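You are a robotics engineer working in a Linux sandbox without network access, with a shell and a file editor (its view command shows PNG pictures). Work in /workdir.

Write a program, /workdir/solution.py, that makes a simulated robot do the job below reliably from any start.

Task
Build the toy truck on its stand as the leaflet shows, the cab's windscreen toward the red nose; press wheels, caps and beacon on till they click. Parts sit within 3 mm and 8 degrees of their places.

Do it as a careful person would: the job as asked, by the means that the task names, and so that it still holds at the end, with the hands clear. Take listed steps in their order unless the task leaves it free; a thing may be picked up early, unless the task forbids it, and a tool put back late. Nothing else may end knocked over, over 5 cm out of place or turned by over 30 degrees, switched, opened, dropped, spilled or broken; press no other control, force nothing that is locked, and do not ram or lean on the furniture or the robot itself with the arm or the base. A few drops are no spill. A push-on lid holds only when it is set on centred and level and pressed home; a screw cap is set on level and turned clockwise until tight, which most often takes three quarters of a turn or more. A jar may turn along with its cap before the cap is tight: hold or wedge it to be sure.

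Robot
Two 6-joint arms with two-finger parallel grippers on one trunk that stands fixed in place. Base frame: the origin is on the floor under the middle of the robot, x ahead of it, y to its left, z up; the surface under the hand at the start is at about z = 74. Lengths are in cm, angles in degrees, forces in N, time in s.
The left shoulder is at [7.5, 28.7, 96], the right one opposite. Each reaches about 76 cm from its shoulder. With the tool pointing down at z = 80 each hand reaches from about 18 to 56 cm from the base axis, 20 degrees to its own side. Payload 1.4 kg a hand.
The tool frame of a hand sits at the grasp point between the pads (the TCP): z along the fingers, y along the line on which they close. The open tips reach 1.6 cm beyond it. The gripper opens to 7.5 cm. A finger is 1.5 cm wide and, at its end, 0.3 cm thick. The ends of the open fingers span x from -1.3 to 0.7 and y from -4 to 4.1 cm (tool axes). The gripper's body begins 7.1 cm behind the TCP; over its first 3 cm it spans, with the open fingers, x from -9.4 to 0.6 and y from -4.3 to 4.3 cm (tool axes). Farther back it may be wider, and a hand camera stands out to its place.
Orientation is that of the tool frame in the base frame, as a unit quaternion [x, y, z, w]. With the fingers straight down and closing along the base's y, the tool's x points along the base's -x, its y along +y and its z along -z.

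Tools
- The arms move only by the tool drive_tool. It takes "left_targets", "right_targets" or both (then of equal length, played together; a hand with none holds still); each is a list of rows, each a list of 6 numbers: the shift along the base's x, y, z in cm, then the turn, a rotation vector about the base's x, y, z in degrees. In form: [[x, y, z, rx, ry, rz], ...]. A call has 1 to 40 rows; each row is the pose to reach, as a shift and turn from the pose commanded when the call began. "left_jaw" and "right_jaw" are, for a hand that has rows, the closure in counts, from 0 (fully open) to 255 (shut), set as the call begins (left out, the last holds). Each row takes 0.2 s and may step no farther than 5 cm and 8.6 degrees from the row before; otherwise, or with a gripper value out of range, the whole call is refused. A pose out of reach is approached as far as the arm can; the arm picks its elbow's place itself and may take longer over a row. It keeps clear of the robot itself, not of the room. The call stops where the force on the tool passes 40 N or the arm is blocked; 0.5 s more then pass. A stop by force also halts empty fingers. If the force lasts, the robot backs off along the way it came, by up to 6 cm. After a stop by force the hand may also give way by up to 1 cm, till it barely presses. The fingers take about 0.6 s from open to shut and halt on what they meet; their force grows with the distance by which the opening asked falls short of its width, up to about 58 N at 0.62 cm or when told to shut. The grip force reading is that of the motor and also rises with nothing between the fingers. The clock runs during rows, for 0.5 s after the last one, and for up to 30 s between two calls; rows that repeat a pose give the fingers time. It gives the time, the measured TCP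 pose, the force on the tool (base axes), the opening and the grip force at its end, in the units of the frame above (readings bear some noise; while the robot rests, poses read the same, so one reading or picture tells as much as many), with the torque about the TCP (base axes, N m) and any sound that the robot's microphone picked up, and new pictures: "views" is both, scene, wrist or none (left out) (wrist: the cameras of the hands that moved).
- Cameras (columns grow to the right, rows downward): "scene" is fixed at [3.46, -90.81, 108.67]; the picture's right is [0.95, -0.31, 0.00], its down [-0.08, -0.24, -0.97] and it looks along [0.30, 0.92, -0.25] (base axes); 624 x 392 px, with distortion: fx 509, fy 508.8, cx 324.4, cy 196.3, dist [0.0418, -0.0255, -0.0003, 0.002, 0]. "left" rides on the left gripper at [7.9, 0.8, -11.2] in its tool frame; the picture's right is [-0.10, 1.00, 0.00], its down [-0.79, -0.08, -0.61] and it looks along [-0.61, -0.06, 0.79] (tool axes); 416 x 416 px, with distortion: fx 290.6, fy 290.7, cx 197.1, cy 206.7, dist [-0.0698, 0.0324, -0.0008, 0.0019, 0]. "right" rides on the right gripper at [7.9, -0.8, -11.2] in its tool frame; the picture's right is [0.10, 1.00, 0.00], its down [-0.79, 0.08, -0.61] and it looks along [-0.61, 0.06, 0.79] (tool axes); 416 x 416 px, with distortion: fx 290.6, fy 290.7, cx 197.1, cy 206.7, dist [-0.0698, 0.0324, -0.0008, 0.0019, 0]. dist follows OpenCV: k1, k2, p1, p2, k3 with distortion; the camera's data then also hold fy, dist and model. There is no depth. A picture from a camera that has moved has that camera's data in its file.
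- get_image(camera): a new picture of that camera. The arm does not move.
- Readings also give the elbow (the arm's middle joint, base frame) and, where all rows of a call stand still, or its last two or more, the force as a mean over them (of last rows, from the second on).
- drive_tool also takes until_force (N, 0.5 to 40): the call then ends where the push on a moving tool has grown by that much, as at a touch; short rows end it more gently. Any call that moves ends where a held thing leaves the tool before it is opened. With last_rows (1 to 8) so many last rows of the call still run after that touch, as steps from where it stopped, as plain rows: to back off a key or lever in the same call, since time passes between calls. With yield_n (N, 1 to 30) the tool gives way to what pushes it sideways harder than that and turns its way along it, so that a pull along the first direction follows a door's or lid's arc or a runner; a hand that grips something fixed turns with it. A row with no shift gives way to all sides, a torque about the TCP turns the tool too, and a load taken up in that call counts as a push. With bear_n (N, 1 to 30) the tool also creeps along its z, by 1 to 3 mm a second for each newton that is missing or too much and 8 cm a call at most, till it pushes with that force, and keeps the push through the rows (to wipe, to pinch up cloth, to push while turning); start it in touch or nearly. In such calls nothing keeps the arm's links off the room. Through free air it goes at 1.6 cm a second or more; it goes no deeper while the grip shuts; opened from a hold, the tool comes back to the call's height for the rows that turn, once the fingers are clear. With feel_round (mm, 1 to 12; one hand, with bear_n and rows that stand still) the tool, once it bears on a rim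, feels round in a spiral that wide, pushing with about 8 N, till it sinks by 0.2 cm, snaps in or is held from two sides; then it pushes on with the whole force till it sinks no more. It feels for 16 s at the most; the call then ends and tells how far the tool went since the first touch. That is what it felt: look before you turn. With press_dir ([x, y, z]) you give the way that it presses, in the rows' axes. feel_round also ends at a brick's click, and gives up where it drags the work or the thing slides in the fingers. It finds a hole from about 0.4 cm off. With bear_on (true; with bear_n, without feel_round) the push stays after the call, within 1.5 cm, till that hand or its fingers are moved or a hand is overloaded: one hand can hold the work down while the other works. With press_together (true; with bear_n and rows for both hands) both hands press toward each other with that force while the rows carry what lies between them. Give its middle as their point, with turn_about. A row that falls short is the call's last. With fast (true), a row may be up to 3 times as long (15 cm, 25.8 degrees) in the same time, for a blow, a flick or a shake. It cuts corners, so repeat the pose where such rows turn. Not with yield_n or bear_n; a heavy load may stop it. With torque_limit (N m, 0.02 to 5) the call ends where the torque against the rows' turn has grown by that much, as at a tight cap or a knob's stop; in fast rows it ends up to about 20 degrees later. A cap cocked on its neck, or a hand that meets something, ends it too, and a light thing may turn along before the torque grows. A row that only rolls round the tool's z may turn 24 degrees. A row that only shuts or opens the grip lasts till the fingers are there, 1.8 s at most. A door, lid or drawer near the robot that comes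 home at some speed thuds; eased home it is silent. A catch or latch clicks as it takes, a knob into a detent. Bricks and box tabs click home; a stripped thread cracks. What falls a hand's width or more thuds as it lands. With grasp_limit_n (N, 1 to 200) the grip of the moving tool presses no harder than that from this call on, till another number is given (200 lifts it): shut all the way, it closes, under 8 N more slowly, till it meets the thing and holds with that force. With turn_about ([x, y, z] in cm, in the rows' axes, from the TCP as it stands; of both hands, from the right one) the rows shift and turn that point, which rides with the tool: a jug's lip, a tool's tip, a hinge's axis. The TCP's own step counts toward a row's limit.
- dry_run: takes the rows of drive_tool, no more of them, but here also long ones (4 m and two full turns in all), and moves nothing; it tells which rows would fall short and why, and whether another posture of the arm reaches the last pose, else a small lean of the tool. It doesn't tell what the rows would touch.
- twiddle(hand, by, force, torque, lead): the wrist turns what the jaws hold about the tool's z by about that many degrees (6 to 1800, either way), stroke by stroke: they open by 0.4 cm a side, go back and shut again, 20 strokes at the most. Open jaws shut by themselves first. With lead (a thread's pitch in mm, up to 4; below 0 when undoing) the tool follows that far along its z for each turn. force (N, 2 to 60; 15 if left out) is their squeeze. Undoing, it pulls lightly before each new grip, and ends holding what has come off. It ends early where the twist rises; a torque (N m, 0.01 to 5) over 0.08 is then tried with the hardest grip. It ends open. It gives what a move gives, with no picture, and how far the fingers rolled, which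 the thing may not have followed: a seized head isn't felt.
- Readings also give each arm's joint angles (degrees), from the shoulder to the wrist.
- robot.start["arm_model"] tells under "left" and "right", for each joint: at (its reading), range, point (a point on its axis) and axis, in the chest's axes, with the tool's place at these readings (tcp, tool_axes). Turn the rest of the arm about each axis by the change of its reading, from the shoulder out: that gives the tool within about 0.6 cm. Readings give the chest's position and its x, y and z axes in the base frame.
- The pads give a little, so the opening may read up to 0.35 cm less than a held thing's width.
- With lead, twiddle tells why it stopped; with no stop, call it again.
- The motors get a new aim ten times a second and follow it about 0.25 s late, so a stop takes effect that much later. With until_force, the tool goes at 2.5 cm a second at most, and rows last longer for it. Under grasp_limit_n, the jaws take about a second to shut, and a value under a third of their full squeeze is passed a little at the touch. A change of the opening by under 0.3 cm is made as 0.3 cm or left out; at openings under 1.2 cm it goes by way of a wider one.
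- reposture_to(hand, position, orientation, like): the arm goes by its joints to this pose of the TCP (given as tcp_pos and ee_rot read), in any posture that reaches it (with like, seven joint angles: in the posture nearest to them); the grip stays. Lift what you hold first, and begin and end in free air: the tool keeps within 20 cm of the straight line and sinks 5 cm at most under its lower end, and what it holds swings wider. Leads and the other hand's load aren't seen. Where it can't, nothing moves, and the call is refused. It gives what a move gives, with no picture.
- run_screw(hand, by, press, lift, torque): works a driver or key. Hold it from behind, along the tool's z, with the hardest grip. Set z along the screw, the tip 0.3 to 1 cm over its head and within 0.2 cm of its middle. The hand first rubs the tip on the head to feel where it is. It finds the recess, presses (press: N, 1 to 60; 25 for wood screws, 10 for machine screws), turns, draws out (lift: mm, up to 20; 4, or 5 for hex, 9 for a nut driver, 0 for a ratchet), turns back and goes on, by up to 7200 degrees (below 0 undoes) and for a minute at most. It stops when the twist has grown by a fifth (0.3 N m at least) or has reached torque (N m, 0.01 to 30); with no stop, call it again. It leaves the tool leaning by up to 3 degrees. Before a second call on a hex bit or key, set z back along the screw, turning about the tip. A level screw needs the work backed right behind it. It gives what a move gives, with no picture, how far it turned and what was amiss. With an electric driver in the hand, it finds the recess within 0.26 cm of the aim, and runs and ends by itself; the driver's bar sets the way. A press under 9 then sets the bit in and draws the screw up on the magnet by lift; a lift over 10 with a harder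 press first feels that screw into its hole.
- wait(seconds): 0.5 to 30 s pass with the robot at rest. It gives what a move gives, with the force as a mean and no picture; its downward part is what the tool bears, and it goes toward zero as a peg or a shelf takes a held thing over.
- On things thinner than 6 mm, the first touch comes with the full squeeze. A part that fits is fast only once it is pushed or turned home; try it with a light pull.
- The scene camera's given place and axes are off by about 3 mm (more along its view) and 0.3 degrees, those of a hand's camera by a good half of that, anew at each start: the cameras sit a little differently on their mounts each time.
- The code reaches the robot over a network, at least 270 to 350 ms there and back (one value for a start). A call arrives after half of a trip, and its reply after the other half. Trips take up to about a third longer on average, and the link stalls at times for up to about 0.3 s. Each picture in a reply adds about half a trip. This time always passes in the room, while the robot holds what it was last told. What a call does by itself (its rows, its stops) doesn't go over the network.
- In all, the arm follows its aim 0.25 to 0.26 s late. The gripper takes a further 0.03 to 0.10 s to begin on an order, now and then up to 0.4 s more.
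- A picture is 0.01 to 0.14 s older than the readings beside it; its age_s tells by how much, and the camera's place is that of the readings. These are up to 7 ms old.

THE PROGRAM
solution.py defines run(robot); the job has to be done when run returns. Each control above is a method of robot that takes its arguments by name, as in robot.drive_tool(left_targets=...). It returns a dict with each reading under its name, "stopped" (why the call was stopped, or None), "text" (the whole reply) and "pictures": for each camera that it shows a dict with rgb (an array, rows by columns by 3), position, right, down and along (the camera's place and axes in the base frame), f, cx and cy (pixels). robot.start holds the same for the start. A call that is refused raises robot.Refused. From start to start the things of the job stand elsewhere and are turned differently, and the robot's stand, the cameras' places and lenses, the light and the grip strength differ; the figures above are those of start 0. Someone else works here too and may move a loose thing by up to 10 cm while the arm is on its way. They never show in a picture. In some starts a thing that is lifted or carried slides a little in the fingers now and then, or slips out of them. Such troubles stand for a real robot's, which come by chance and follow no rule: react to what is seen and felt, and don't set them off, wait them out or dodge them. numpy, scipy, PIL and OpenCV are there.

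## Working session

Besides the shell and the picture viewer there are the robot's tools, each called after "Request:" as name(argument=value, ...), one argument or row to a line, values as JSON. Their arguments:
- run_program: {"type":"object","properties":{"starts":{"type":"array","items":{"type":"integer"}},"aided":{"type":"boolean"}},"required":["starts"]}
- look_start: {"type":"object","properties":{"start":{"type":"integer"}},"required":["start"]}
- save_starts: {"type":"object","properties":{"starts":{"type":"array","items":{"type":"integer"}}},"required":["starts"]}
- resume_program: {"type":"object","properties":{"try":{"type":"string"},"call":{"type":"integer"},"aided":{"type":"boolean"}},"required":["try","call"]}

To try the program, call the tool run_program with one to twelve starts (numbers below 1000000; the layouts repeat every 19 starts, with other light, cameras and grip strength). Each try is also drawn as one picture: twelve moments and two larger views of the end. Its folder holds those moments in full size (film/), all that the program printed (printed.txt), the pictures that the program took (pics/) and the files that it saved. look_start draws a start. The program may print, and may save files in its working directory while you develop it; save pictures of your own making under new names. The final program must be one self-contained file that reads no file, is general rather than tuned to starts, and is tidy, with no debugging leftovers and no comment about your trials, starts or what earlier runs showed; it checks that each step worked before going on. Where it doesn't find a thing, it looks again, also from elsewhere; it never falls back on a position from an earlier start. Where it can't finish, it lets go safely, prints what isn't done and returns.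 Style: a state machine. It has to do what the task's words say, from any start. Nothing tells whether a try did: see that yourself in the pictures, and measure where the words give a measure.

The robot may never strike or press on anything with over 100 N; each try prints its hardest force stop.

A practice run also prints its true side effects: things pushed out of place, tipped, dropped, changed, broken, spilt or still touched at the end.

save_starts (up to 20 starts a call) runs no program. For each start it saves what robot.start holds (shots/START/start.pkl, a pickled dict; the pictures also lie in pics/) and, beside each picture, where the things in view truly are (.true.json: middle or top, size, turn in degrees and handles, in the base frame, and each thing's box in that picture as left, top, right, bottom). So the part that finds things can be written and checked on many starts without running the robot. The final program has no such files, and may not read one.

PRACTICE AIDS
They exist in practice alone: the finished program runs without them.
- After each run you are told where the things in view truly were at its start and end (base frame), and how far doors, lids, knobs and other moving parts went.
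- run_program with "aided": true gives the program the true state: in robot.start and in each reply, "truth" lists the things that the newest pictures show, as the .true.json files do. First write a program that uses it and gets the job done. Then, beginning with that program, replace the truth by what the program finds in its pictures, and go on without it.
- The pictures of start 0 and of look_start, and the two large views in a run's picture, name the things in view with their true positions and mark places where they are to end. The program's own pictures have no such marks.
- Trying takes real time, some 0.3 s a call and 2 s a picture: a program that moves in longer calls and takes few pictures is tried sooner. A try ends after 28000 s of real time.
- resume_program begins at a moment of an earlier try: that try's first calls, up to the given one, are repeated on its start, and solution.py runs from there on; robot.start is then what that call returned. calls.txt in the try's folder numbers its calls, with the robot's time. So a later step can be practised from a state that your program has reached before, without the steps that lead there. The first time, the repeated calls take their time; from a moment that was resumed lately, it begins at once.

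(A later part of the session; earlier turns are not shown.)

```bash
cd /workdir; cat src/i_hand.py src/c_parts.py
```

```text
# ---------------------------------------------------------------- moving a hand

class Setback(Exception):
    """A step did not work; the job looks again and tries anew."""


def steps_between(start, end, shift, angle):
    """Even steps from one pose to another, none longer than this."""
    change = twist_between(start, end)
    count = int(np.ceil(max(np.linalg.norm(change[:3]) / shift, np.linalg.norm(change[3:]) / angle, 1e-6)))
    return [twisted(start, change * (k + 1) / count) for k in range(count)]


class Hand:
    """Moves one arm by the corrected kinematics, and takes its pictures into the scene."""

    LAG = np.r_[[0.35] * 3, [1.2 * DEG] * 3]
    FRICTION = np.array([0.04, 0.3, 0.28, 0.28, 0.1, 0.15]) * DEG
    STIFFNESS = np.array([7, 7.5, 6, 0.25, 0.22, 0.18]) / DEG

    def __init__(self, robot, scene, name):
        self.robot, self.scene, self.name, self.side = robot, scene, name, SIDES[name]
        self.command = read_pose(robot.start, name)
        self.reading, self.view = robot.start, None
        self.load, self.lead, self.clicks = None, np.zeros(6), 0

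    def __repr__(self):
        return self.name

    @property
    def joints(self):
        return self.scene.belief.joints[self.name]

    @property
    def tool(self):
        return self.scene.frame(self.name)

    @property
    def opening(self):
        return self.scene.openings[self.name]

    @property
    def grip(self):
        """The held thing's pose in the tool frame."""
        return self.scene.belief.values[self.load]

    def joints_for(self, tools):
        return self.scene.belief.joints_for(self.name, tools)

    def play(self, aims, look=False, opening=None, rest=1, touching=False, **options):
        """Plays poses of the tool, as the motors read them, as rows. Tells whether all were reached."""
        aims = [step for start, end in zip([self.command, *aims], aims) for step in steps_between(start, end, 4.6, 8 * DEG)]
        while True:
            rows = []
            while aims and len(rows) < 36 - rest and (not rows or np.linalg.norm(rows[-1][3:]) < 150):
                aim = aims.pop(0)
                rows.append(twist_between(self.command, aim) / [1, 1, 1, DEG, DEG, DEG])
            rows = [row.round(3).tolist() for row in rows + rows[-1:] * (0 if aims else rest)]
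            arguments = {self.name + '_targets': rows, 'views': 'wrist' if look and not aims else 'none', **options}
            if opening is not None:
                arguments[self.name + '_jaw'] = int(np.clip(round(255 * (1 - opening / 7.6)), 0, 255))
            try:
                self.take(self.robot.drive_tool(**arguments))
            except self.robot.Refused as refusal:
                raise Setback('a move was refused (%s)' % refusal) from refusal
            reached = not self.reading['stopped'] and 'out of reach' not in self.reading['text']
            read = read_pose(self.reading, self.name)
            lag = twist_between(read, aim) * reached
            self.command = twisted(read, lag if touching else np.clip(lag, -self.LAG, self.LAG))
            if not reached or not aims:
                return reached

    def drive(self, path, *arguments, **options):
        """Goes along a path of joint readings."""
        return self.play(arm_chain(self.side, np.array(path))[2], *arguments, **options)

    def take_slack(self, direction):
        """Sets the lead that the joints need against their friction while the tool goes this way."""
        tool = self.tool
        change = self.joints_for(tool) - self.joints_for(shifted(tool, -0.7 * direction))
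        self.lead = np.clip(np.nan_to_num(change) / 2, -self.FRICTION, self.FRICTION)

    def approach(self, tool, direction, run=0.7, sway=0.0, **options):
        """Comes to a pose with a run-up, so that friction holds each joint back as it did the last time."""
        run_up = sway * unit(np.cross(tool[:3, 3] - SHOULDER * [1, self.side, 1], EZ)) - run * direction
        while run > 0.1 and joint_room(self.joints_for(shifted(tool, run_up))) < 0:
            run, run_up = 0.7 * run, 0.7 * run_up
        path = self.reachable([shifted(tool, share * run_up) for share in (0.6, 0.3, 0)])
        path = np.concatenate([self.line(shifted(tool, run_up)), path])
        if not self.drive(path + self.lead, touching=True, **options):
            raise Setback('the %s hand was held up' % self.name)
        self.lead = np.clip(self.lead + 0.8 * (path[-1] - self.joints), -2 * DEG, 2 * DEG)

    def advance(self, tool, step=0.3, **options):
        """Goes on in the way of the last approach; what it meets is pushed only by the give of the joints."""
        return self.drive(self.line(tool, step) + self.lead, touching=True, **options)

    def give(self, joints, point, force):
        """How far the joints give when the hand pushes with this force (N) at a point in the tool frame."""
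        points, axes, tool = arm_chain(self.side, joints)
        return np.cross(axes, apply(tool, point) - points) @ force / 100 / self.STIFFNESS

    def push(self, tool, point, force):
        """Holds a pose while the force builds up, and then lets the force go again."""
        joints = self.reachable([tool])[0]
        shares = np.r_[np.linspace(0, 1, 9), 1, 1, np.linspace(1, 0, 6)][:, None]
        self.drive(joints + self.lead + shares * self.give(joints, point, force), touching=True)

    def take(self, reading):
        self.reading = reading
        self.clicks += any(sound in str(reading.get('heard')) for sound in ('snap', 'click'))
        self.scene.read(reading)
        if self.name in reading['pictures']:
            self.view = self.scene.observe(self.name, reading['pictures'][self.name])

    def look(self):
        self.view = self.scene.observe(self.name, self.robot.get_image(camera=self.name)['pictures'][self.name])
        return self.view

    def sees(self, thing):
        """Whether the last picture showed the thing where it is believed to be."""
        return thing in self.view.fits and self.view.fits[thing].taken

    def jaws(self, opening, look=False):
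        self.play([self.command], look, opening, rest=2, touching=True)

    def park(self):
        if np.abs(self.joints - REST_JOINTS).max() > 3 * DEG:
            self.travel(REST_JOINTS)

    def set_down(self):
        """Lowers the held thing onto what lies under it, and lets go."""
        height = Relief(self.room()).above(apply(self.scene.frame(self.load), self.load.shape.cloud)).min()
        self.advance(shifted(self.tool, -height * EZ), 0.7)
        self.scene.belief.hand_over(self.load, None)
        self.load = None
        self.jaws(min(self.opening + 0.8, OPEN))
        self.rise()

    def room(self, without=()):
        return Room(self.scene, self.name, without)

    def route(self, joints, opening=None, room=None):
        load = (self.load.shape, self.grip) if self.load else None
        return (room or self.room()).route(self.joints, joints, max(self.opening, opening or 0), load)

    def hover(self, tool, **options):
        """Goes to, or nearly to, a pose in free air."""
        joints = self.scene.belief.joints_near(self.name, tool)
        if joint_room(joints) < -2 * DEG:
            raise Setback('the %s hand cannot reach that far' % self.name)
        self.travel(joints, **options)

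    def travel(self, joints, look=False, opening=None, path=None):
        """Goes to these joint readings by a clear way."""
        path = self.route(joints, opening) if path is None else path
        if path is None:
            raise Setback('no clear way for the %s hand' % self.name)
        path = np.r_[[self.joints], path]
        if not self.drive(path[1:], look, opening, rest=2 if look else 0):
            if 'left the tool' in str(self.reading['stopped']):
                self.jaws(0)
                raise Setback('the %s slipped out of the fingers' % self.load)
            passed = np.linalg.norm(path - self.joints, axis=1).argmin()
            self.drive(path[max(passed - 1, 0)::-1][:4])
            raise Setback('the %s hand was held up on its way' % self.name)

    def reachable(self, tools):
        path = self.joints_for(np.array(tools))
        if joint_room(path).min() < -2 * DEG:
            raise Setback('the %s hand cannot reach that far' % self.name)
        return path

    def line(self, tool, step=1.5):
        """Joint readings along the straight way to a tool pose, as far as it is within reach."""
        tools = steps_between(self.tool, tool, step, 5 * DEG)
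        path = self.joints_for(np.array(tools))
        return np.r_[[self.joints], path[joint_room(path) > -2 * DEG]][-len(tools):]

    def rise(self, height=3.5, **options):
        """Lifts the hand straight up, as far as it reaches."""
        tools = [shifted(self.tool, up * EZ) for up in np.arange(0.35, height + 0.1, 0.7)]
        path = np.r_[self.joints_for(np.array(tools[:2])), [self.scene.belief.joints_near(self.name, tool) for tool in tools[2:]]]
        return self.drive([self.joints, *path[joint_room(path) > -2 * DEG]], **options)

    def viewpoints(self, target, distance, steepness=None, azimuth=None, aside=21 * DEG):
        """Joint readings from which the camera sees a point from about this distance, the best first.

        The sight is wished to fall this steeply and to run along this azimuth.
        """
        mount = self.scene.belief.values[self.name, 'camera']
        sight = np.array([-np.sin(aside), 0, np.cos(aside)])
        yaws, tilts, rolls = (grid.ravel() * DEG for grid in np.meshgrid(np.arange(-180, 180, 15), np.arange(-40, 51, 10),
                                                                        (-25, 0, 25)))
        rotations = axis_turns(2, yaws) @ axis_turns(0, rolls) @ axis_turns(1, -tilts) @ DOWN
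        sights = rotations @ sight
        tools = np.tile(np.eye(4), (len(rotations), 1, 1))
        tools[:, :3, :3], tools[:, :3, 3] = rotations, target - distance * sights - rotations @ mount[:3, 3]
        joints = self.joints_for(tools)
        costs = 0.25 * np.linalg.norm(joints - self.joints, axis=1) + 0.3 * np.abs(rolls)
        if steepness is not None:
            costs += 2 * np.abs(np.arcsin(-sights[:, 2]) - steepness)
        if azimuth is not None:
            costs += np.abs((np.arctan2(sights[:, 1], sights[:, 0]) - azimuth + np.pi) % (2 * np.pi) - np.pi)
        fine = joint_room(joints) > 4 * DEG
        return [(joints[index], tools[index]) for index in np.argsort(costs) if fine[index]]

    def look_at(self, target, distance, steepness=None, azimuth=None, margin=1.4):
        """Takes the camera to a place from which it sees a point, and gives the view, or None."""
        room, tried = self.room(), 0
        load = (self.load.shape, self.grip) if self.load else None
        for reach in (distance, distance + 4, distance + 9):
            for joints, tool in self.viewpoints(target, reach, steepness, azimuth):
                if room.in_view(tool, target) and room.arm_fits(joints) and room.hand_gap(tool, self.opening, load) > margin:
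                    path, tried = self.route(joints, room=room), tried + 1
                    if path is not None:
                        self.travel(joints, look=True, path=path)
                        return self.view
                    if tried > 5:
                        return None
        return None

# ---------------------------------------------------------------- the kit

TABLE_LEVEL, MAT_LEVEL, CHASSIS_LEVEL = 74.0, 75.1, 77.1
CORNERS = [(1, 1), (1, -1), (-1, 1), (-1, -1)]
POST_X, POST_Y, POST_HEIGHT = 8.4, 1.9, 3.5
AXLE_X = 2.06
MAT_BOX = (-33.85, 33.85, -19.45, 10.45)
ALONG_X = pose(rotation=axes_from(EZ, EX))
ALONG_Y = pose(rotation=axes_from(EX, EY))


def face(position, normal):
    """A frame on an upright face: x runs level along it, y up and z out."""
    return pose(position, axes_from(EZ, normal))


def chassis_shape():
    """x points to the nose, and the origin is on the plate's top."""
    solids = [box(-9.3, 9.3, -3.9, 3.9, -0.4, 0, 'wood')]
    for sx, sy in CORNERS:
        solids += fence(sx * 0.7, sx * 7.6, sy * 1.4, sy * 3.9, 0.2, 0.6, 'wood')
        solids.append(cylinder(0.24, 0, POST_HEIGHT, 'wood', sx * POST_X, sy * POST_Y, count=12))
    marks = [patch(rectangle(7.7, 9.3, *across), 0, 'red', 'any') for across in ((-3.9, -2.7), (-1.1, 1.1), (2.7, 3.9))]
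    return Shape(solids, marks, step=0.25)


def stand_shape():
    """The rail and the blocks between which the chassis lies loose, in its frame."""
    floor = MAT_LEVEL - CHASSIS_LEVEL
    solids = [box(-10.2, 10.2, -2.15, 2.15, floor, -0.4, 'wood')]
    for side in (1, -1):
        solids += [box(-1.6, 1.6, side * 4.0, side * 4.8, floor, 0, 'wood'),
                   box(side * 9.4, side * 10.2, -1.2, 1.2, -0.4, 0, 'wood')]
    return Shape(solids, step=0.25)


def mat_shape():
    """The mat, in the axes of the chassis that stands on it, with the origin on its top."""
    return Shape([], [patch(rectangle(*MAT_BOX), 0, 'mat', 'any')], step=1.0,
                 plain=[box(*MAT_BOX, TABLE_LEVEL - MAT_LEVEL, -0.02, 'wood')])


class Grid:
    """The lines that are printed on the mat, as stretches from one crossing to the next."""

    def __init__(self):
        across = [(x, y - 4.5, 0, 0, 1, 0) for x in range(-32, 33, 2) for y in range(-12, 13, 2)]
        along = [(x, y - 4.5, 0, 1, 0, 0) for x in range(-31, 32, 2) for y in range(-13, 14, 2)]
        self.points, self.tangents = np.hsplit(np.array(across + along, float), 2)
        self.spots = self.points[:, None] + np.linspace(-0.8, 0.8, 17)[:, None] * self.tangents[:, None]


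def leaflet_shape():
    """The leaflet on its easel, in the chassis's axes, with the origin at the middle of its foot."""
    lean = pose(rotation=turn(EX, 60 * DEG))
    outline = rectangle(-22, 22, 0, 30.5)
    return Shape([], [patch(outline, 0, 'white', 'any', lean)], step=1.0,
                 plain=[Solid(outline, -3, -0.02, 'white', frame=lean)])


def motor_shape():
    """x points to the gearbox end and z along the axle."""
    can = circle(1.0, count=28)
    can[:, 1] = can[:, 1].clip(-0.75, 0.75)
    can = can[np.sort(ConvexHull(can).vertices)]
    solids = [box(-0.54, 3.14, -1.08, 1.08, -0.93, 0.93, 'yellow'),
              Solid(can, -2.66, -0.54, 'grey', smooth=True, frame=ALONG_X),
              Solid(can, -3.13, -2.66, 'black', smooth=True, frame=ALONG_X),
              cylinder(0.44, 0.93, 1.33, 'any', AXLE_X, count=12),
              cylinder(0.26, 1.33, 2.23, 'any', AXLE_X, count=12)]
    return Shape(solids, step=0.15)


def wheel_shape():
    """z points out of the closed face."""
    hole = patch(circle(0.28, count=16), 0, 'any', 'red', pose((0, 0, -0.78), turn(EX, np.pi)))
    return Shape([cylinder(2.08, -0.54, 0.54, 'black', count=48), cylinder(2.02, 0.54, 0.78, 'red', count=48),
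                  cylinder(2.02, -0.78, -0.54, 'red', count=48)], [hole], creases=False)


def sleeve_shape(colour, radius, length, hole, through):
    """A spacer, cap or beacon: the hole is at the end toward -z."""
    below = pose((0, 0, -length / 2), turn(EX, np.pi))
    marks = [patch(circle(hole, count=12), 0, 'any', colour, below)]
    if through:
        marks.append(patch(circle(hole, count=12), length / 2, 'any', colour))
        return Shape([cylinder(radius, -length / 2, length / 2, colour)], marks, step=0.12)
    return Shape([cylinder(radius, -length / 2, length / 2 - 0.08, colour)], marks, step=0.12,
                 plain=[cylinder(radius - 0.14, length / 2 - 0.08, length / 2, colour)])


def cab_shape():
    """x points out of the windscreen, and the origin is in the middle of the box."""
    marks = [patch(rectangle(-1.87, 1.87, 0.1, 1.45), 0, 'any', 'orange', face((2.0, 0, 0), EX))]
    for side in (1, -1):
        marks.append(patch(rectangle(-side * 0.12, -side * 1.54, 0.2, 1.4), 0, 'any', 'orange',
                           face((0, side * 2.3, 0), side * EY)))
    return Shape([box(-2.0, 2.0, -2.3, 2.3, -1.8, 1.8, 'orange'), cylinder(0.24, 1.8, 2.6, 'any', count=12)], marks)


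def battery_shape():
    return Shape([box(low, high, -1.3, 1.3, -0.8, 0.8, colour)
                  for low, high, colour in ((-2.3, -0.73, 'black'), (-0.73, 0.73, 'white'), (0.73, 2.3, 'black'))])


def deck_shape():
    """x points to the cab's frame, and the origin is on the plate's top."""
    solids = ([box(-9.3, 9.3, -2.8, 2.8, -0.4, 0, 'white')] + fence(2.3, 6.9, -2.6, 2.6, 0.2, 0.5, 'orange')
              + fence(-6.2, -1.0, -1.6, 1.6, 0.2, 0.5, 'wood'))
    marks = [patch(circle(0.28, sx * POST_X, sy * POST_Y, 12), 0, 'any', 'white') for sx, sy in CORNERS]
    return Shape(solids, marks, step=0.25)


class Kind:
    """A sort of part: its shape, the colour it is found by, and the ways it can rest on a level."""

    def __init__(self, name, count, shape, colour, rests, sizes=None, anchor=(0, 0, 0), spun=False, period=360):
        self.name, self.count, self.shape, self.colour = name, count, shape, colour
        self.sizes, self.anchor, self.spun, self.period = sizes, np.array(anchor, float), spun, period
        self.rests = []
        for rotation in rests:
            upright = spun and abs(rotation[2, 2]) > 0.99
            yaws = [0.0] if upright else np.arange(0, period, 20) * DEG
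            self.rests.append((rotation, -(shape.corners @ rotation[2]).min(), yaws))

    def __repr__(self):
        return self.name

    def apart(self, frame, other):
        """How far two poses are from taking up the same room."""
        if self.spun:
            return (np.linalg.norm(frame[:3, 3] - other[:3, 3])
                    + self.shape.radius * np.linalg.norm(np.cross(frame[:3, 2], other[:3, 2])))
        twists = [twist_between(frame @ flat_pose(0, 0, 0, angle * DEG), other) for angle in range(0, 360, self.period)]
        return min(np.linalg.norm(twist[:3]) + self.shape.radius * np.linalg.norm(twist[3:]) / 2 for twist in twists)


def rolled(*degrees):
    return [turn(EX, angle * DEG) for angle in degrees]


def pitched(*degrees):
    return [turn(EY, angle * DEG) for angle in degrees]


GRID = Grid()
CHASSIS = Kind('chassis', 1, chassis_shape(), 'wood', [])
STAND = Kind('stand', 1, stand_shape(), 'wood', [])
MAT = Kind('mat', 1, mat_shape(), 'mat', [])
LEAFLET = Kind('leaflet', 1, leaflet_shape(), 'white', [])
DECK = Kind('deck', 1, deck_shape(), 'orange', rolled(0), (1.5, 16), anchor=(4.6, 0, 0.3))
MOTOR = Kind('motor', 4, motor_shape(), 'yellow', rolled(0, 90, -90, 140, -140) + pitched(90, -90), (2, 22), anchor=(1.3, 0, 0))
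WHEEL = Kind('wheel', 4, wheel_shape(), 'red', rolled(0, 90), (2, 26), spun=True)
SPACER = Kind('spacer', 4, sleeve_shape('blue', 0.64, 2.28, 0.27, True), 'blue', rolled(0, 90), (0.6, 6), spun=True, period=180)
CAP = Kind('cap', 4, sleeve_shape('white', 0.64, 1.4, 0.25, False), 'bright', rolled(0, 90), (0.5, 4.5), spun=True)
BEACON = Kind('beacon', 1, sleeve_shape('green', 0.79, 1.5, 0.25, False), 'green', rolled(0, 90), (0.8, 7), spun=True)
CAB = Kind('cab', 1, cab_shape(), 'orange', rolled(0, 90, -90) + pitched(90, -90), (7, 45))
BATTERY = Kind('battery', 1, battery_shape(), 'bright', rolled(0, 90), (1.5, 9), period=180)
LOOSE_KINDS = [DECK, MOTOR, WHEEL, CAB, SPACER, BEACON, CAP, BATTERY]
HOLLOW = [WHEEL, CAP, BEACON]

# ---------------------------------------------------------------- the robot's own parts

PLATFORM = Shape([], plain=[box(-30, 16.8, -45, 45, 79, 86.3, 'black'), box(-12, 8, -9, 9, 79, 170, 'black')])
FINGER_OUTLINES = [([(0.56, 1.6), (-0.64, 1.6), (-2.78, -1.2), (0.6, -1.2)], 0.27, 0.75),
                   ([(0.6, -1.2), (-2.9, -1.2), (-6.2, -4.0), (0.6, -4.0)], 0.75, 1.75),
                   ([(0.6, -4.0), (-6.2, -4.0), (-9.4, -5.1), (-9.4, -7.1), (0.6, -7.1)], 2.4, 2.4)]


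def finger_solids(side, opening):
    """The sections of one finger in the tool frame, from its tip back."""
    frame = pose((0, side * (opening / 2 + 0.03), 0), np.column_stack([EX, -side * EZ, side * EY]))
    solids = []
    for outline, thin, thick in FINGER_OUTLINES:
        outline = np.array(outline)[::-side]
        heights = np.interp(outline[:, 1], [outline[:, 1].min(), outline[:, 1].max()], [thick, thin])
        solids.append(Solid(outline * [1, -side], 0, heights, 'black', frame=frame))
    return solids


@lru_cache(maxsize=200)
def finger_shape(opening):
    """Both fingers and the gripper's body, as the hand's own camera sees them."""
    left, right = finger_solids(1, opening), finger_solids(-1, opening)
    return Shape([left[0], right[0]], plain=left[1:] + right[1:] + [box(-9.4, 0.8, -6.4, 6.4, -10, -5.6, 'black')],
                 creases=False)


@lru_cache(maxsize=200)
def hand_shape(side, opening):
    """The room that a hand takes up, with its wrist and camera, and with some to spare far from the tips."""
    camera = pose((7.9, 0.78 * side, -11.3), axes_from([-0.79, -0.08 * side, -0.61], [-0.61, -0.06 * side, 0.79]))
    reach = opening / 2 + 2.7
    body = [box(-9.7, 0.8, -reach, reach, -7.1, -4.9, 'black'), box(-9.4, 0.8, -5.0, 5.0, -8.6, -7.1, 'black'),
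            box(-9.0, -1.0, -3.4, 3.4, -11.4, -8.6, 'black'), cylinder(3.2, -19.5, -11.4, 'black', -4.4, count=8),
            box(-2.0, 8.0, -1.2, 1.2, -13.0, -11.4, 'black'), box(-1.3, 1.3, -1.3, 1.3, -2.5, 0.3, 'black', frame=camera)]
    return Shape(finger_solids(1, opening) + finger_solids(-1, opening) + body, step=0.45)
```

```bash
cd /workdir; cat src/h_room.py; sed -n '/^class Fit/,$p' src/d_vision.py
```

```text
# ---------------------------------------------------------------- keeping clear

OPEN = 7.5
CRUISE = MAT_LEVEL + 5.5
HIGH_JOINTS = np.array([0, 0, 95, 75, 90, 0]) * DEG
REST_JOINTS = np.array([-35, -5, 98, 77, 90, 0]) * DEG
DECK_RESTS = Shape([box(-7, 7, -2, 2, -1.4, -0.45, 'any')], step=0.5)


def arm_balls(side, joints):
    """Balls (x, y, z, radius) that cover an arm from its shoulder to its fingertips."""
    points, _, tool = arm_chain(side, joints)
    knee = points[2] + (points[3] - points[2]) * 0.2
    stretches = [(points[1], points[2], 5.0, 6), (knee, points[3], 5.0, 6), (points[3], points[4], 4.0, 3)]
    balls = [np.c_[np.linspace(a, b, count), np.full(count, radius)] for a, b, radius, count in stretches]
    hand = np.array([[-4.4, 0, -13, 3.5], [-4.4, 0, -8, 5], [-6.5, 3.5, -6.5, 3.3], [-6.5, -3.5, -6.5, 3.3],
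                     [-1.5, 3.5, -6, 3.3], [-1.5, -3.5, -6, 3.3], [-1.2, 2, -1.5, 3], [-1.2, -2, -1.5, 3],
                     [3, 0, -13, 2], [8.5, 0, -12.3, 2.8]])
    return np.concatenate(balls + [np.c_[apply(tool, hand[:, :3]), hand[:, 3]]])


def ball_gap(some, others):
    return (np.linalg.norm(some[:, None, :3] - others[:, :3], axis=2) - some[:, 3:] - others[:, 3]).min()


class Room:
    """What one hand must keep clear of, as things now lie; alone, with the other arm taken to be at rest."""

    FAR = 1.5

    def __init__(self, scene, hand, without=(), alone=False):
        self.scene, self.hand, self.side = scene, hand, SIDES[hand]
        self.items = [(PLATFORM, np.eye(4))]
        self.walls = list(self.items)
        for thing in scene.things:
            if thing not in without and scene.holder(thing) != hand:
                self.items.append((thing.shape, scene.frame(thing)))
        if scene.mat:
            self.items.append((DECK_RESTS, scene.frame(scene.mat) @ ON_RESTS))
        if scene.leaflet:
            self.walls.append((LEAFLET.shape, scene.frame(scene.leaflet)))
        elif scene.chassis:
            self.walls += [(LEAFLET.shape, scene.frame(scene.chassis) @ pose((x, 13, -3))) for x in (-8, 8)]
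            self.items += self.walls[1:]
        self.backs = [inverse(frame) for _, frame in self.items]
        self.middles = np.array([apply(frame, shape.middle) for shape, frame in self.items])
        self.radii = np.array([shape.radius for shape, _ in self.items])
        self.cloud = np.concatenate([apply(frame, shape.cloud) for shape, frame in self.items])
        other = 'left' if hand == 'right' else 'right'
        self.other_arm = arm_balls(-self.side, REST_JOINTS if alone else scene.belief.joints[other])
        self.apart = min(5.5, ball_gap(arm_balls(self.side, scene.belief.joints[hand]), self.other_arm) - 0.3)

    def gap(self, shape, frame, floor=True):
        """The distance, up to FAR, between a shape at this pose and all things, the table among them."""
        points = apply(frame, shape.cloud)
        gap = min(self.FAR, points[:, 2].min() - TABLE_LEVEL) if floor else self.FAR
        near = np.linalg.norm(self.middles - apply(frame, shape.middle), axis=1) < self.radii + shape.radius + gap
        for index in np.flatnonzero(near):
            other = self.items[index][0]
            local = other.near(apply(self.backs[index], points), gap)
            if len(local):
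                gap = min(gap, other.distance(local).min())
            if gap < 0:
                return gap
        local = shape.near(apply(inverse(frame), self.cloud), gap)
        return min(gap, shape.distance(local).min()) if len(local) else gap

    def arm_fits(self, joints, spare=1.5):
        """Whether the arm's links are clear of the table, the leaflet, the robot and the other arm."""
        balls = arm_balls(self.side, joints)
        links = balls[6:15]
        if (links[:, 2] - links[:, 3]).min() < MAT_LEVEL + 3:
            return False
        if any((shape.distance(apply(inverse(frame), links[:, :3])) < links[:, 3]).any() for shape, frame in self.walls):
            return False
        mount = [[*(SHOULDER * [1, self.side, 1] + up * EZ), 6.5] for up in (-8, -4, 0, 3)]
        return (ball_gap(balls, self.other_arm) > self.apart + spare
                and ball_gap(balls[15:], np.r_[mount, balls[:5]]) > 0.25 + spare / 2)

    def in_view(self, tool, point):
        """Whether neither the robot nor the leaflet stands between the hand's camera and a point."""
        eye = apply(tool, self.scene.mounts[self.hand][:3, 3])
        return not any(shape.hides(apply(inverse(frame), eye), apply(inverse(frame), [point]), 0.7, 3)[0]
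                       for shape, frame in self.walls)

    def hand_gap(self, tool, opening, load=None):
        """The least distance of the hand, and of a load (shape, pose in the tool), from all things."""
        gap = self.gap(hand_shape(self.side, round(opening, 1)), tool)
        return min(gap, self.gap(load[0], tool @ load[1])) if load and gap > 0 else gap

    def lowest(self, tool, opening, load):
        points = apply(tool, hand_shape(self.side, round(opening, 1)).corners)
        return min(points[:, 2].min(), apply(tool @ load[1], load[0].corners)[:, 2].min() if load else np.inf)

    def route(self, start, end, opening, load=None, margin=1.0):
        """Joint readings that lead from start to end clear of everything, or None.

        Far from both ends the way runs higher than any part that may lie unseen on the mat.
        """
        belief = self.scene.belief
        ends = belief.tool_at(self.hand, np.array([start, end]))
        slack = np.array([min(self.hand_gap(tool, opening, load), margin) - 0.2 for tool in ends])
        lows = np.array([self.lowest(tool, opening, load) for tool in ends])

        def clear(a, b):
            path = between(self.side, a, b, 1.5, 5 * DEG)
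            tools = belief.tool_at(self.hand, path)
            for index in np.argsort(np.arange(len(path)) % 4):
                away = tools[index, :3, 3] - ends[:, :3, 3]
                needed = min(margin, *(slack + 0.15 * (np.linalg.norm(away, axis=1) - 3.5).clip(0)))
                height = min(CRUISE - 1, *(lows - 0.7 + 0.6 * np.linalg.norm(away[:, :2], axis=1)))
                if (self.lowest(tools[index], opening, load) < height or not self.arm_fits(path[index], 0)
                        or self.hand_gap(tools[index], opening, load) < needed):
                    return False
            return True

        def raised(joints, level):
            """A stop straight above these joint readings, with the hand's lowest point at a level."""
            tool = belief.tool_at(self.hand, joints)
            height = level - self.lowest(tool, opening, load)
            stop = belief.joints_near(self.hand, shifted(tool, height * EZ))
            return stop if height > 0.1 and joint_room(stop) > 0 else joints

        def arch(low, high, via=None):
            """Stops over both ends, and between them so that the way does not sag."""
            levels = np.maximum(lows, CRUISE) + [low, high]
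            first, last = raised(start, levels[0]), raised(end, levels[1])
            shares = (0.25, 0.5, 0.75) if np.linalg.norm(last - first) > 30 * DEG else ()
            middle = [raised(first + share * (last - first), np.interp(share, [0, 1], levels)) for share in shares]
            return [first, *(middle if via is None else [via]), last]

        def detours():
            yield []
            for low, high in ((0, 0), (3, 0), (0, 3), (3, 3), (7, 3), (3, 7), (7, 7), (12, 12)):
                yield arch(low, high)
            for height in (3, 8, 14):
                yield arch(height, height, HIGH_JOINTS)
            chance = np.random.default_rng(0)
            for _ in range(25):
                via = (start + end) / 2 + chance.normal(size=6) * [0.4, 0.3, 0.4, 0.4, 0.4, 0.6] - [0, 0.3, 0, 0, 0, 0]
                if joint_room(via) > 0:
                    yield arch(4, 4, via)

        for detour in detours():
            legs = [(a, b) for a, b in zip([start] + detour, detour + [end]) if a is not b]
            if all(clear(a, b) for a, b in legs):
                path = np.concatenate([[start]] + [between(self.side, a, b, 4.0, 7.5 * DEG) for a, b in legs])
                return eased(self.side, path)
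        return None


class Relief:
    """The height of everything in a room over a grid on the floor."""

    CELL, CORNER, SIZE = 0.2, np.array([0.0, -75.0]), np.array([475, 750])

    def __init__(self, room):
        self.heights = np.full(self.SIZE, TABLE_LEVEL, np.float32)
        for shape, frame in room.items:
            for solid in shape.solids:
                corners = apply(frame, solid.corners)
                low, high = self.cells(corners.min(axis=0) - 0.3), self.cells(corners.max(axis=0) + 0.3) + 1
                window = slice(low[0], high[0]), slice(low[1], high[1])
                x, y = self.CORNER[:, None, None] + self.CELL * np.mgrid[window]
                self.heights[window] = np.maximum(self.heights[window], solid.top(frame, x, y, 0.05))

    def cells(self, points):
        return np.clip((points[..., :2] - self.CORNER) / self.CELL + 0.5, 0, self.SIZE - 1).astype(int)

    def above(self, points):
        """How high each point is over what lies under it."""
        cells = self.cells(points)
        return points[..., 2] - self.heights[cells[..., 0], cells[..., 1]]


def eased(side, path):
    """The steps of a path after its first point, made shorter near its end and held at its sharp turns."""
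    points = arm_chain(side, path)[2][:, :3, 3]
    steps, result = np.diff(points, axis=0), []
    for index, step in enumerate(steps):
        if index and min(np.linalg.norm(steps[index - 1:index + 1], axis=1)) > 0.7 and angle_between(steps[index - 1], step) > 45 * DEG:
            result.append(path[index])
        near = np.linalg.norm(points[index + 1] - points[-1]) < 3
        result += list(between(side, path[index], path[index + 1], 1.5, 4 * DEG)) if near else [path[index + 1]]
    return np.array(result)


def between(side, start, end, shift, angle):
    """Even steps of the joints from start to end, in none of which the tool goes farther than this."""
    tools = arm_chain(side, np.linspace(start, end, 9))[2]
    shifts = np.linalg.norm(np.diff(tools[:, :3, 3], axis=0), axis=1)
    angles = np.arccos(np.clip(((tools[1:, :3, :3] * tools[:-1, :3, :3]).sum(axis=(1, 2)) - 1) / 2, -1, 1))
    count = int(np.ceil(8 * max(shifts.max() / shift, angles.max() / angle, 1e-6)))
    return np.linspace(start, end, count + 1)[1:]
class Fit:
    """The pose of a shape that best suits the edges in some views and a prior guess.

    quality is the share of the expected edge that was found with its colours, and support its amount;
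    match is the share that was found with any colours.
    """

    NOISE = 1.0

    def __init__(self, shape, guess, covariance, views, others=(), widths=(6, 3, 1.5, 0.8), start=None):
        self.frame = guess if start is None else start
        prior = np.linalg.inv(covariance)
        self.information = np.zeros((6, 6))
        self.quality = self.match = self.support = self.expected = 0.0
        for width in widths:
            scans = [scanner(shape)(view, shape, self.frame, 2 * width + 1.5, others) for view in views]
            scans = [scan for scan in scans if len(scan.points)]
            if not scans:
                break
            for _ in range(4):
                gaps, ratings, gains = (np.concatenate(part) for part in
                                        zip(*(scan.match(self.frame, width) for scan in scans)))
                shares = np.concatenate([scan.weights for scan in scans])
                weights = shares * ratings / (self.NOISE ** 2 + 0.25 * width ** 2)
                self.information = gains.T @ (gains * weights[:, None])
                pull = gains.T @ (weights * gaps) + prior @ twist_between(self.frame, guess)
                self.frame = twisted(self.frame, np.linalg.solve(self.information + prior, pull))
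            telling = np.concatenate([scan.telling for scan in scans])
            self.support, self.expected = (telling * ratings).sum(), telling.sum()
            self.quality = self.support / self.expected
            self.match = telling @ np.concatenate([scan.found(self.frame) for scan in scans]) / self.expected
        self.covariance = np.linalg.inv(self.information + prior)
        change = twist_between(guess, self.frame)
        self.pull = prior @ change
        self.surprise = change @ self.pull



def silhouette(view, shape, frame, mask, value, corner=(0, 0), rim=0):
    """Paints a shape's outline into a mask whose first pixel lies at the given corner."""
    for solid in shape.solids:
        corners = apply(frame, solid.corners)
        depths = (corners - view.camera[:3, 3]) @ view.camera[:3, 2] - 2
        front, back = corners[depths > 0], corners[depths <= 0]
        if len(front):
            shares = depths[depths > 0, None] / (depths[depths > 0, None] - depths[depths <= 0])
            cuts = front[:, None] + shares[..., None] * (back - front[:, None])
            pixels = view.project(np.r_[front, cuts.reshape(-1, 3)]) - corner
            hull = cv2.convexHull(np.round(4 * pixels).astype(np.int32))
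            cv2.fillConvexPoly(mask, hull, value, shift=2)
            if rim:
                cv2.polylines(mask, [hull], True, value, rim, shift=2)


class Patch:
    """The part of a picture round a pixel that has the colours of one kind of part."""

    def __init__(self, view, kind, pixel, others):
        self.view, self.shape = view, kind.shape
        radius = 1.7 * kind.shape.radius * view.lens.f / np.linalg.norm(view.on_level(pixel, MAT_LEVEL + 1) - view.camera[:3, 3])
        pixel = np.clip(pixel, 0, np.array(view.lens.size) - 1)
        self.corner = np.maximum(np.round(pixel - radius - 4), 0).astype(int)
        window = tuple(slice(low, int(middle + radius + 5)) for low, middle in zip(self.corner[::-1], pixel[::-1]))
        colours = {solid.colours[0] for solid in kind.shape.solids} - {'any'}
        self.clear = view.lens.inside[window].astype(np.uint8)
        for shape, frame in others:
            if shape.radius < 20:
                silhouette(view, shape, frame, self.clear, 0, self.corner)
        self.own = np.max([view.share(colour)[window] for colour in colours], axis=0) * self.clear
        key = ((view.share(kind.colour)[window] > 0.5) * self.clear).astype(np.uint8)
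        count, labels, stats, middles = cv2.connectedComponentsWithStats(key)
        apart = np.linalg.norm(middles[1:] + self.corner - pixel, axis=1) - np.sqrt(stats[1:, cv2.CC_STAT_AREA])
        self.key = labels == (1 + apart.argmin() if count > 1 else -1)

    def overlap(self, frame):
        """How well the shape at this pose covers the patch, and the patch fills it (0 to 1)."""
        mask = np.zeros(self.clear.shape, np.uint8)
        silhouette(self.view, self.shape, frame, mask, 1, self.corner)
        mask = (mask & self.clear) > 0
        return self.own[mask].sum() / (mask.sum() + (self.key & ~mask).sum() + 1)

    def filling(self, frame):
        """The share of what shows of the shape at this pose that has its colours."""
        mask = np.zeros(self.clear.shape, np.uint8)
        silhouette(self.view, self.shape, frame, mask, 1, self.corner)
        mask = (mask & self.clear) > 0
        return (self.own[mask].sum() + 20) / (mask.sum() + 20)
```

```bash
cd /workdir; cat rec.py e2.py e3.py; cat t51.py; cat nn.sh; cat p.sh
```

```text
import pickle, time, traceback, os, sys, types, re
np.set_printoptions(precision=2,suppress=True,linewidth=220)
cv2.setNumThreads(1)
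START=int(re.findall(r'start(\d+)',os.getcwd())[0]) if 'start' in os.getcwd() else -1
class Rec:
    def __init__(s,robot):
        s.robot=robot; s.start=robot.start; s.Refused=robot.Refused; s.log=[]; s.t0=time.time(); s.inside=0; s.n=0; s.keep('start',{},robot.start)
    def keep(s,n,kw,r):
        r=dict(r); r['pictures']={k:dict(p,rgb=cv2.imencode('.png',p['rgb'],[cv2.IMWRITE_PNG_COMPRESSION,1])[1]) for k,p in r.get('pictures',{}).items() if k!='scene'}
        s.last=r
        with open('log.pkl','ab') as f: pickle.dump((n,kw,r),f)
    def __getattr__(s,name):
        if name.startswith('__'): raise AttributeError(name)
        def call(**kw):
            if s.n>=s.limit or os.path.exists('/workdir/STOP'): raise RuntimeError('dev limit')
            t=time.time(); r=getattr(s.robot,name)(**kw); s.inside+=time.time()-t; s.n+=1; s.keep(name,kw,r)
            note('  #%d %s stop=%s'%(s.n,name,r.get('stopped'))) if r.get('stopped') else None
            return r
        return call
KINDS={k.name:k for k in [CHASSIS,STAND,MAT,LEAFLET]+LOOSE_KINDS}
class Pk(pickle.Pickler):
    def persistent_id(s,o):
        if isinstance(o,Kind): return ('kind',o.name)
        if isinstance(o,Shape):
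            for k in KINDS.values():
                if k.shape is o: return ('shape',k.name)
        if isinstance(o,Rec): return ('robot',0)
        if isinstance(o,(View,Patch,Edges)): return ('none',0)
        if isinstance(o,type) and globals().get(o.__name__) is o and o.__module__==Job.__module__: return ('class',o.__name__)
        if isinstance(o,dict) and 'pictures' in o: return ('dict',{k:v for k,v in o.items() if k!='pictures'})
class Up(pickle.Unpickler):
    def persistent_load(s,p):
        return {'kind':lambda:KINDS[p[1]],'shape':lambda:KINDS[p[1]].shape,'robot':lambda:s.robot,'none':lambda:None,'class':lambda:globals()[p[1]],'dict':lambda:p[1]}[p[0]]()
def note(*a):
    with open('notes.txt','a') as f: print(*a,file=f)
def checkpoint(job,robot,state):
    os.makedirs('ck',exist_ok=True)
    for l in job.scene.lenses.values(): l.__dict__.setdefault('x',0)
    maps={h:(l.__dict__.pop('maps'),l.__dict__.pop('inside')) for h,l in job.scene.lenses.items()}
    with open('ck/%d.pkl'%robot.n,'wb') as f: Pk(f).dump((job,state))
    for h,l in job.scene.lenses.items(): l.maps,l.inside=maps[h]
    if not os.path.exists('ck/maps.pkl'): pickle.dump(maps,open('ck/maps.pkl','wb'))
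def restore(folder,n,robot):
    u=Up(open('%s/ck/%d.pkl'%(folder,n),'rb')); u.robot=robot; job,state=u.load(); maps=pickle.load(open(folder+'/ck/maps.pkl','rb'))
    for h,l in job.scene.lenses.items(): l.maps,l.inside=maps[h]
    if robot: robot.n=n; open('first.txt','w').write(str(n))
    return job,state
def brief(v): return ' '.join('%s:%.0f,%.0f/%d/%.0f%s'%(str(k)[:3],100*x.quality,100*x.match,x.support,x.surprise,'' if x.taken else '!') for k,x in v.fits.items() if x.expected>8 and k.kind not in (MAT,LEAFLET))
ROBOT=[None]
_observe=Scene.observe
def _obs(self,hand,picture,*a):
    v=_observe(self,hand,picture,*a); n=ROBOT[0].n; note("  #%d %s %s%s"%(n,hand[0],"" if v.anchored else "NOGRID ",brief(v)))
    with open('seen.pkl','ab') as f: pickle.dump((n,hand,v.camera,self.lenses[hand].casts[-15:],self.frame(hand),self.openings[hand],[(t.kind.name,self.frame(t),t in v.fits and v.fits[t].taken) for t in self.things]),f)
    return v
Scene.observe=_obs
def extra(r): return ' | '.join(l for l in r['text'].split('\n') if not re.match(r'(left|right|chest|clock|head|stops so|taken)',l) or 'out of reach' in l)[:200]
NAMES={'drive motor':'motor','bottle cap wheel':'wheel','spacer':'spacer','post cap':'cap','truck cab':'cab','battery pack':'battery','truck deck':'deck','beacon':'beacon'}
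def true_err(job,t):
    tr=ROBOT[0].last.get('truth') or []; tr=tr.get('things',[]) if isinstance(tr,dict) else tr
    c=apply(job.scene.frame(t),t.shape.middle); d=[np.array(x['centre'])-c for x in tr if NAMES.get(x['name'])==t.kind.name]
    return min(d,key=np.linalg.norm) if d else None
def offs(job):
    if not job.thing or not job.seat or job.spin is None or job.thing not in job.scene.things: return ''
    seat=job.seat; F=job.scene.frame(job.thing); S=seat.pose()@job.spin; B=job.scene.frame(seat.base.thing)[:3,:3]
    tw=twist_between(S,F); r=job.hand.reading; h=job.hand.name
    ang=angle_between(F[:3,2],S[:3,2])/DEG if job.thing.kind.spun else B.T@tw[3:]/DEG
    return '#%d off %s ang %s F %s w %.2f %s'%(ROBOT[0].n,B.T@tw[:3],np.round(ang,1),(B.T@np.array(r[h+'_ft_force'])).round(0),r[h+'_grip_width'],extra(r))
STATES='survey choose search study plan pick put_down bring insert release check squeeze press recover finish'.split()
def wrap(name):
    f=getattr(Job,name)
    def g(self):
        if name not in ('choose','plan','release'): checkpoint(self,ROBOT[0],name)
        note('%s @%d %s %s'%(name,ROBOT[0].n,self.thing,self.hand))
        if name=='release': note('  I in',offs(self))
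        try: r=f(self)
        except Setback as e: note('  SETBACK @%d %s: %s'%(ROBOT[0].n,name,e)); raise
        if name=='plan' and self.move and r==self.pick:
            m=self.move; note('  move',self.thing,m.hand,'w',m.width,'cost %.1f'%m.cost,'z',(m.source@m.grasp)[:3,2],(m.target@m.grasp)[:3,2],'from',m.source[:3,3].round(1),'to',m.target[:3,3].round(1),'seat' if m.seat else 'rest')
        if name=='survey' and getattr(ROBOT[0],'survey_only',0): report(self); return None
        if name=='check': note('  I sits',self.thing,offs(self))
        return r
    g.__name__=name; setattr(Job,name,g)
def after(cls,name,fn):
    f=getattr(cls,name)
    def g(self,*a,**k):
        r=f(self,*a,**k)
        try: fn(self,r,*a)
        except Exception as e: note('  LOGERR',name,e)
        return r
    setattr(cls,name,g)
JOB=[None]
def report(job):
    checkpoint(job,ROBOT[0],'choose')
    print('count',' '.join('%s%d'%(k.name[:3],len(job.scene.of_kind(k))) for k in LOOSE_KINDS if len(job.scene.of_kind(k))!=k.count),'leaflet',bool(job.scene.leaflet))
after(Job,'line_up',lambda s,r,o:note('  I mouth',s.thing,offs(s)))
after(Hand,'advance',lambda s,r,*a:note('  I   adv',offs(JOB[0])) if s.load and JOB[0].seat and JOB[0].spin is not None else None)
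after(Hand,'push',lambda s,r,*a:note('  I push #%d'%ROBOT[0].n,r,a[2],s.tool[:3,3]-a[0][:3,3],extra(s.reading)))
after(Hand,'jaws',lambda s,r,*a:note('  I jaws #%d'%ROBOT[0].n,s.opening,extra(s.reading)) if a[0]==0 else None)
after(Scene,'relocate',lambda s,r,v,t,*d:r and note('  relocate #%d'%ROBOT[0].n,t,brief(v)))
def start_job(robot,resume=None,limit=1500,prepare=None,survey_only=0):
    r=Rec(robot); r.survey_only=survey_only; ROBOT[0]=r; r.limit=limit
    for s in STATES: wrap(s)
    try:
        if resume: job,state=restore('/workdir/runs/'+resume[0],resume[1],r); state=resume[2] if len(resume)>2 else state
        else: job,state=Job(r),'find_chassis'
        JOB[0]=job
        if prepare: prepare(job)
        job.run(getattr(job,state))
    except Exception: print(traceback.format_exc()[-400:]); note(traceback.format_exc())
    print('calls',r.n,'real %.0f cpu %.0f'%(time.time()-r.t0,time.process_time()))
def run(robot): start_job(robot,limit=900)
def run(robot): start_job(robot,limit=900,survey_only=1)
from ck import *
import ck as CK
def filled(v,kind,F,others):
    pts=apply(F,kind.shape.cloud[::3]); vis=v.sees(pts,others)
    if vis.mean()<.25: return None
    cols={s.colours[0] for s in kind.shape.solids}-{'any'}
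    return np.max([sample(v.share(c),v.project(pts[vis])[None])[0] for c in cols],axis=0).mean()
seats=[s for st in leaflet_steps(type('S',(),{'chassis':None})()) for s in st]
def local(s): return s.frame if s.base.base is None else local(s.base)@s.frame
res={}
for run in sys.argv[1:]:
    seen=records('runs/'+run+'/seen.pkl')
    for s in seen[30::3]:
        v=getview(run,s[0],s[1]); C=[f for k,f in v.things if k is CHASSIS][0]
        for seat in seats:
            if seat.kind not in (WHEEL,SPACER,MOTOR,BATTERY): continue
            F=C@local(seat)
            if np.linalg.norm(F[:3,3]-v.camera[:3,3])>22: continue
            near=[t for t in v.things if t[0] is seat.kind and np.linalg.norm(t[1][:3,3]-F[:3,3])<4.]
            occ=[t for t in near if np.linalg.norm(t[1][:3,3]-F[:3,3])<.35]
            if near and not occ: continue
            if seat.kind is WHEEL and not any(t[0] is MOTOR and np.linalg.norm(t[1][:3,3]-F[:3,3])<3.3 for t in v.things): continue
            x=filled(v,seat.kind,F,blk(v,occ[0] if occ else (None,None)))
            if x is not None: res.setdefault((seat.kind.name,bool(occ)),[]).append((x,run,s[0]))
    CK._LOGS.clear()
for k in sorted(res): print(k,len(res[k]),np.percentile([r[0] for r in res[k]],[0,1,5,25,50,75,95,99,100]).round(2),[r[1][9:]+'#%d'%r[2] for r in sorted(res[k],reverse=not k[1])[:3]])
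#!/bin/bash
# nn.sh run from to [width]
awk -v a=$2 -v b=$3 '{ if (match($0,/[#@][0-9]+/)) n=substr($0,RSTART+1,RLENGTH-1)+0; if (n>=a && n<=b) print }' runs/$1/notes.txt | grep -vE '^(choose|release|plan|recover|bring|insert|check|pick) @' | grep -vE "${5:-^  #[0-9]+ [lr] }" | sed -E 's/ +/ /g; s/\[ /[/g; s/ \]/]/g' | cut -c1-${4:-170}
#!/bin/bash
cd /workdir; { echo "from ed import *"; cat; } > /tmp/p.py; PYTHONPATH=.:$PYTHONPATH python3 /tmp/p.py 2>&1 | tail -3 | cut -c1-300
```

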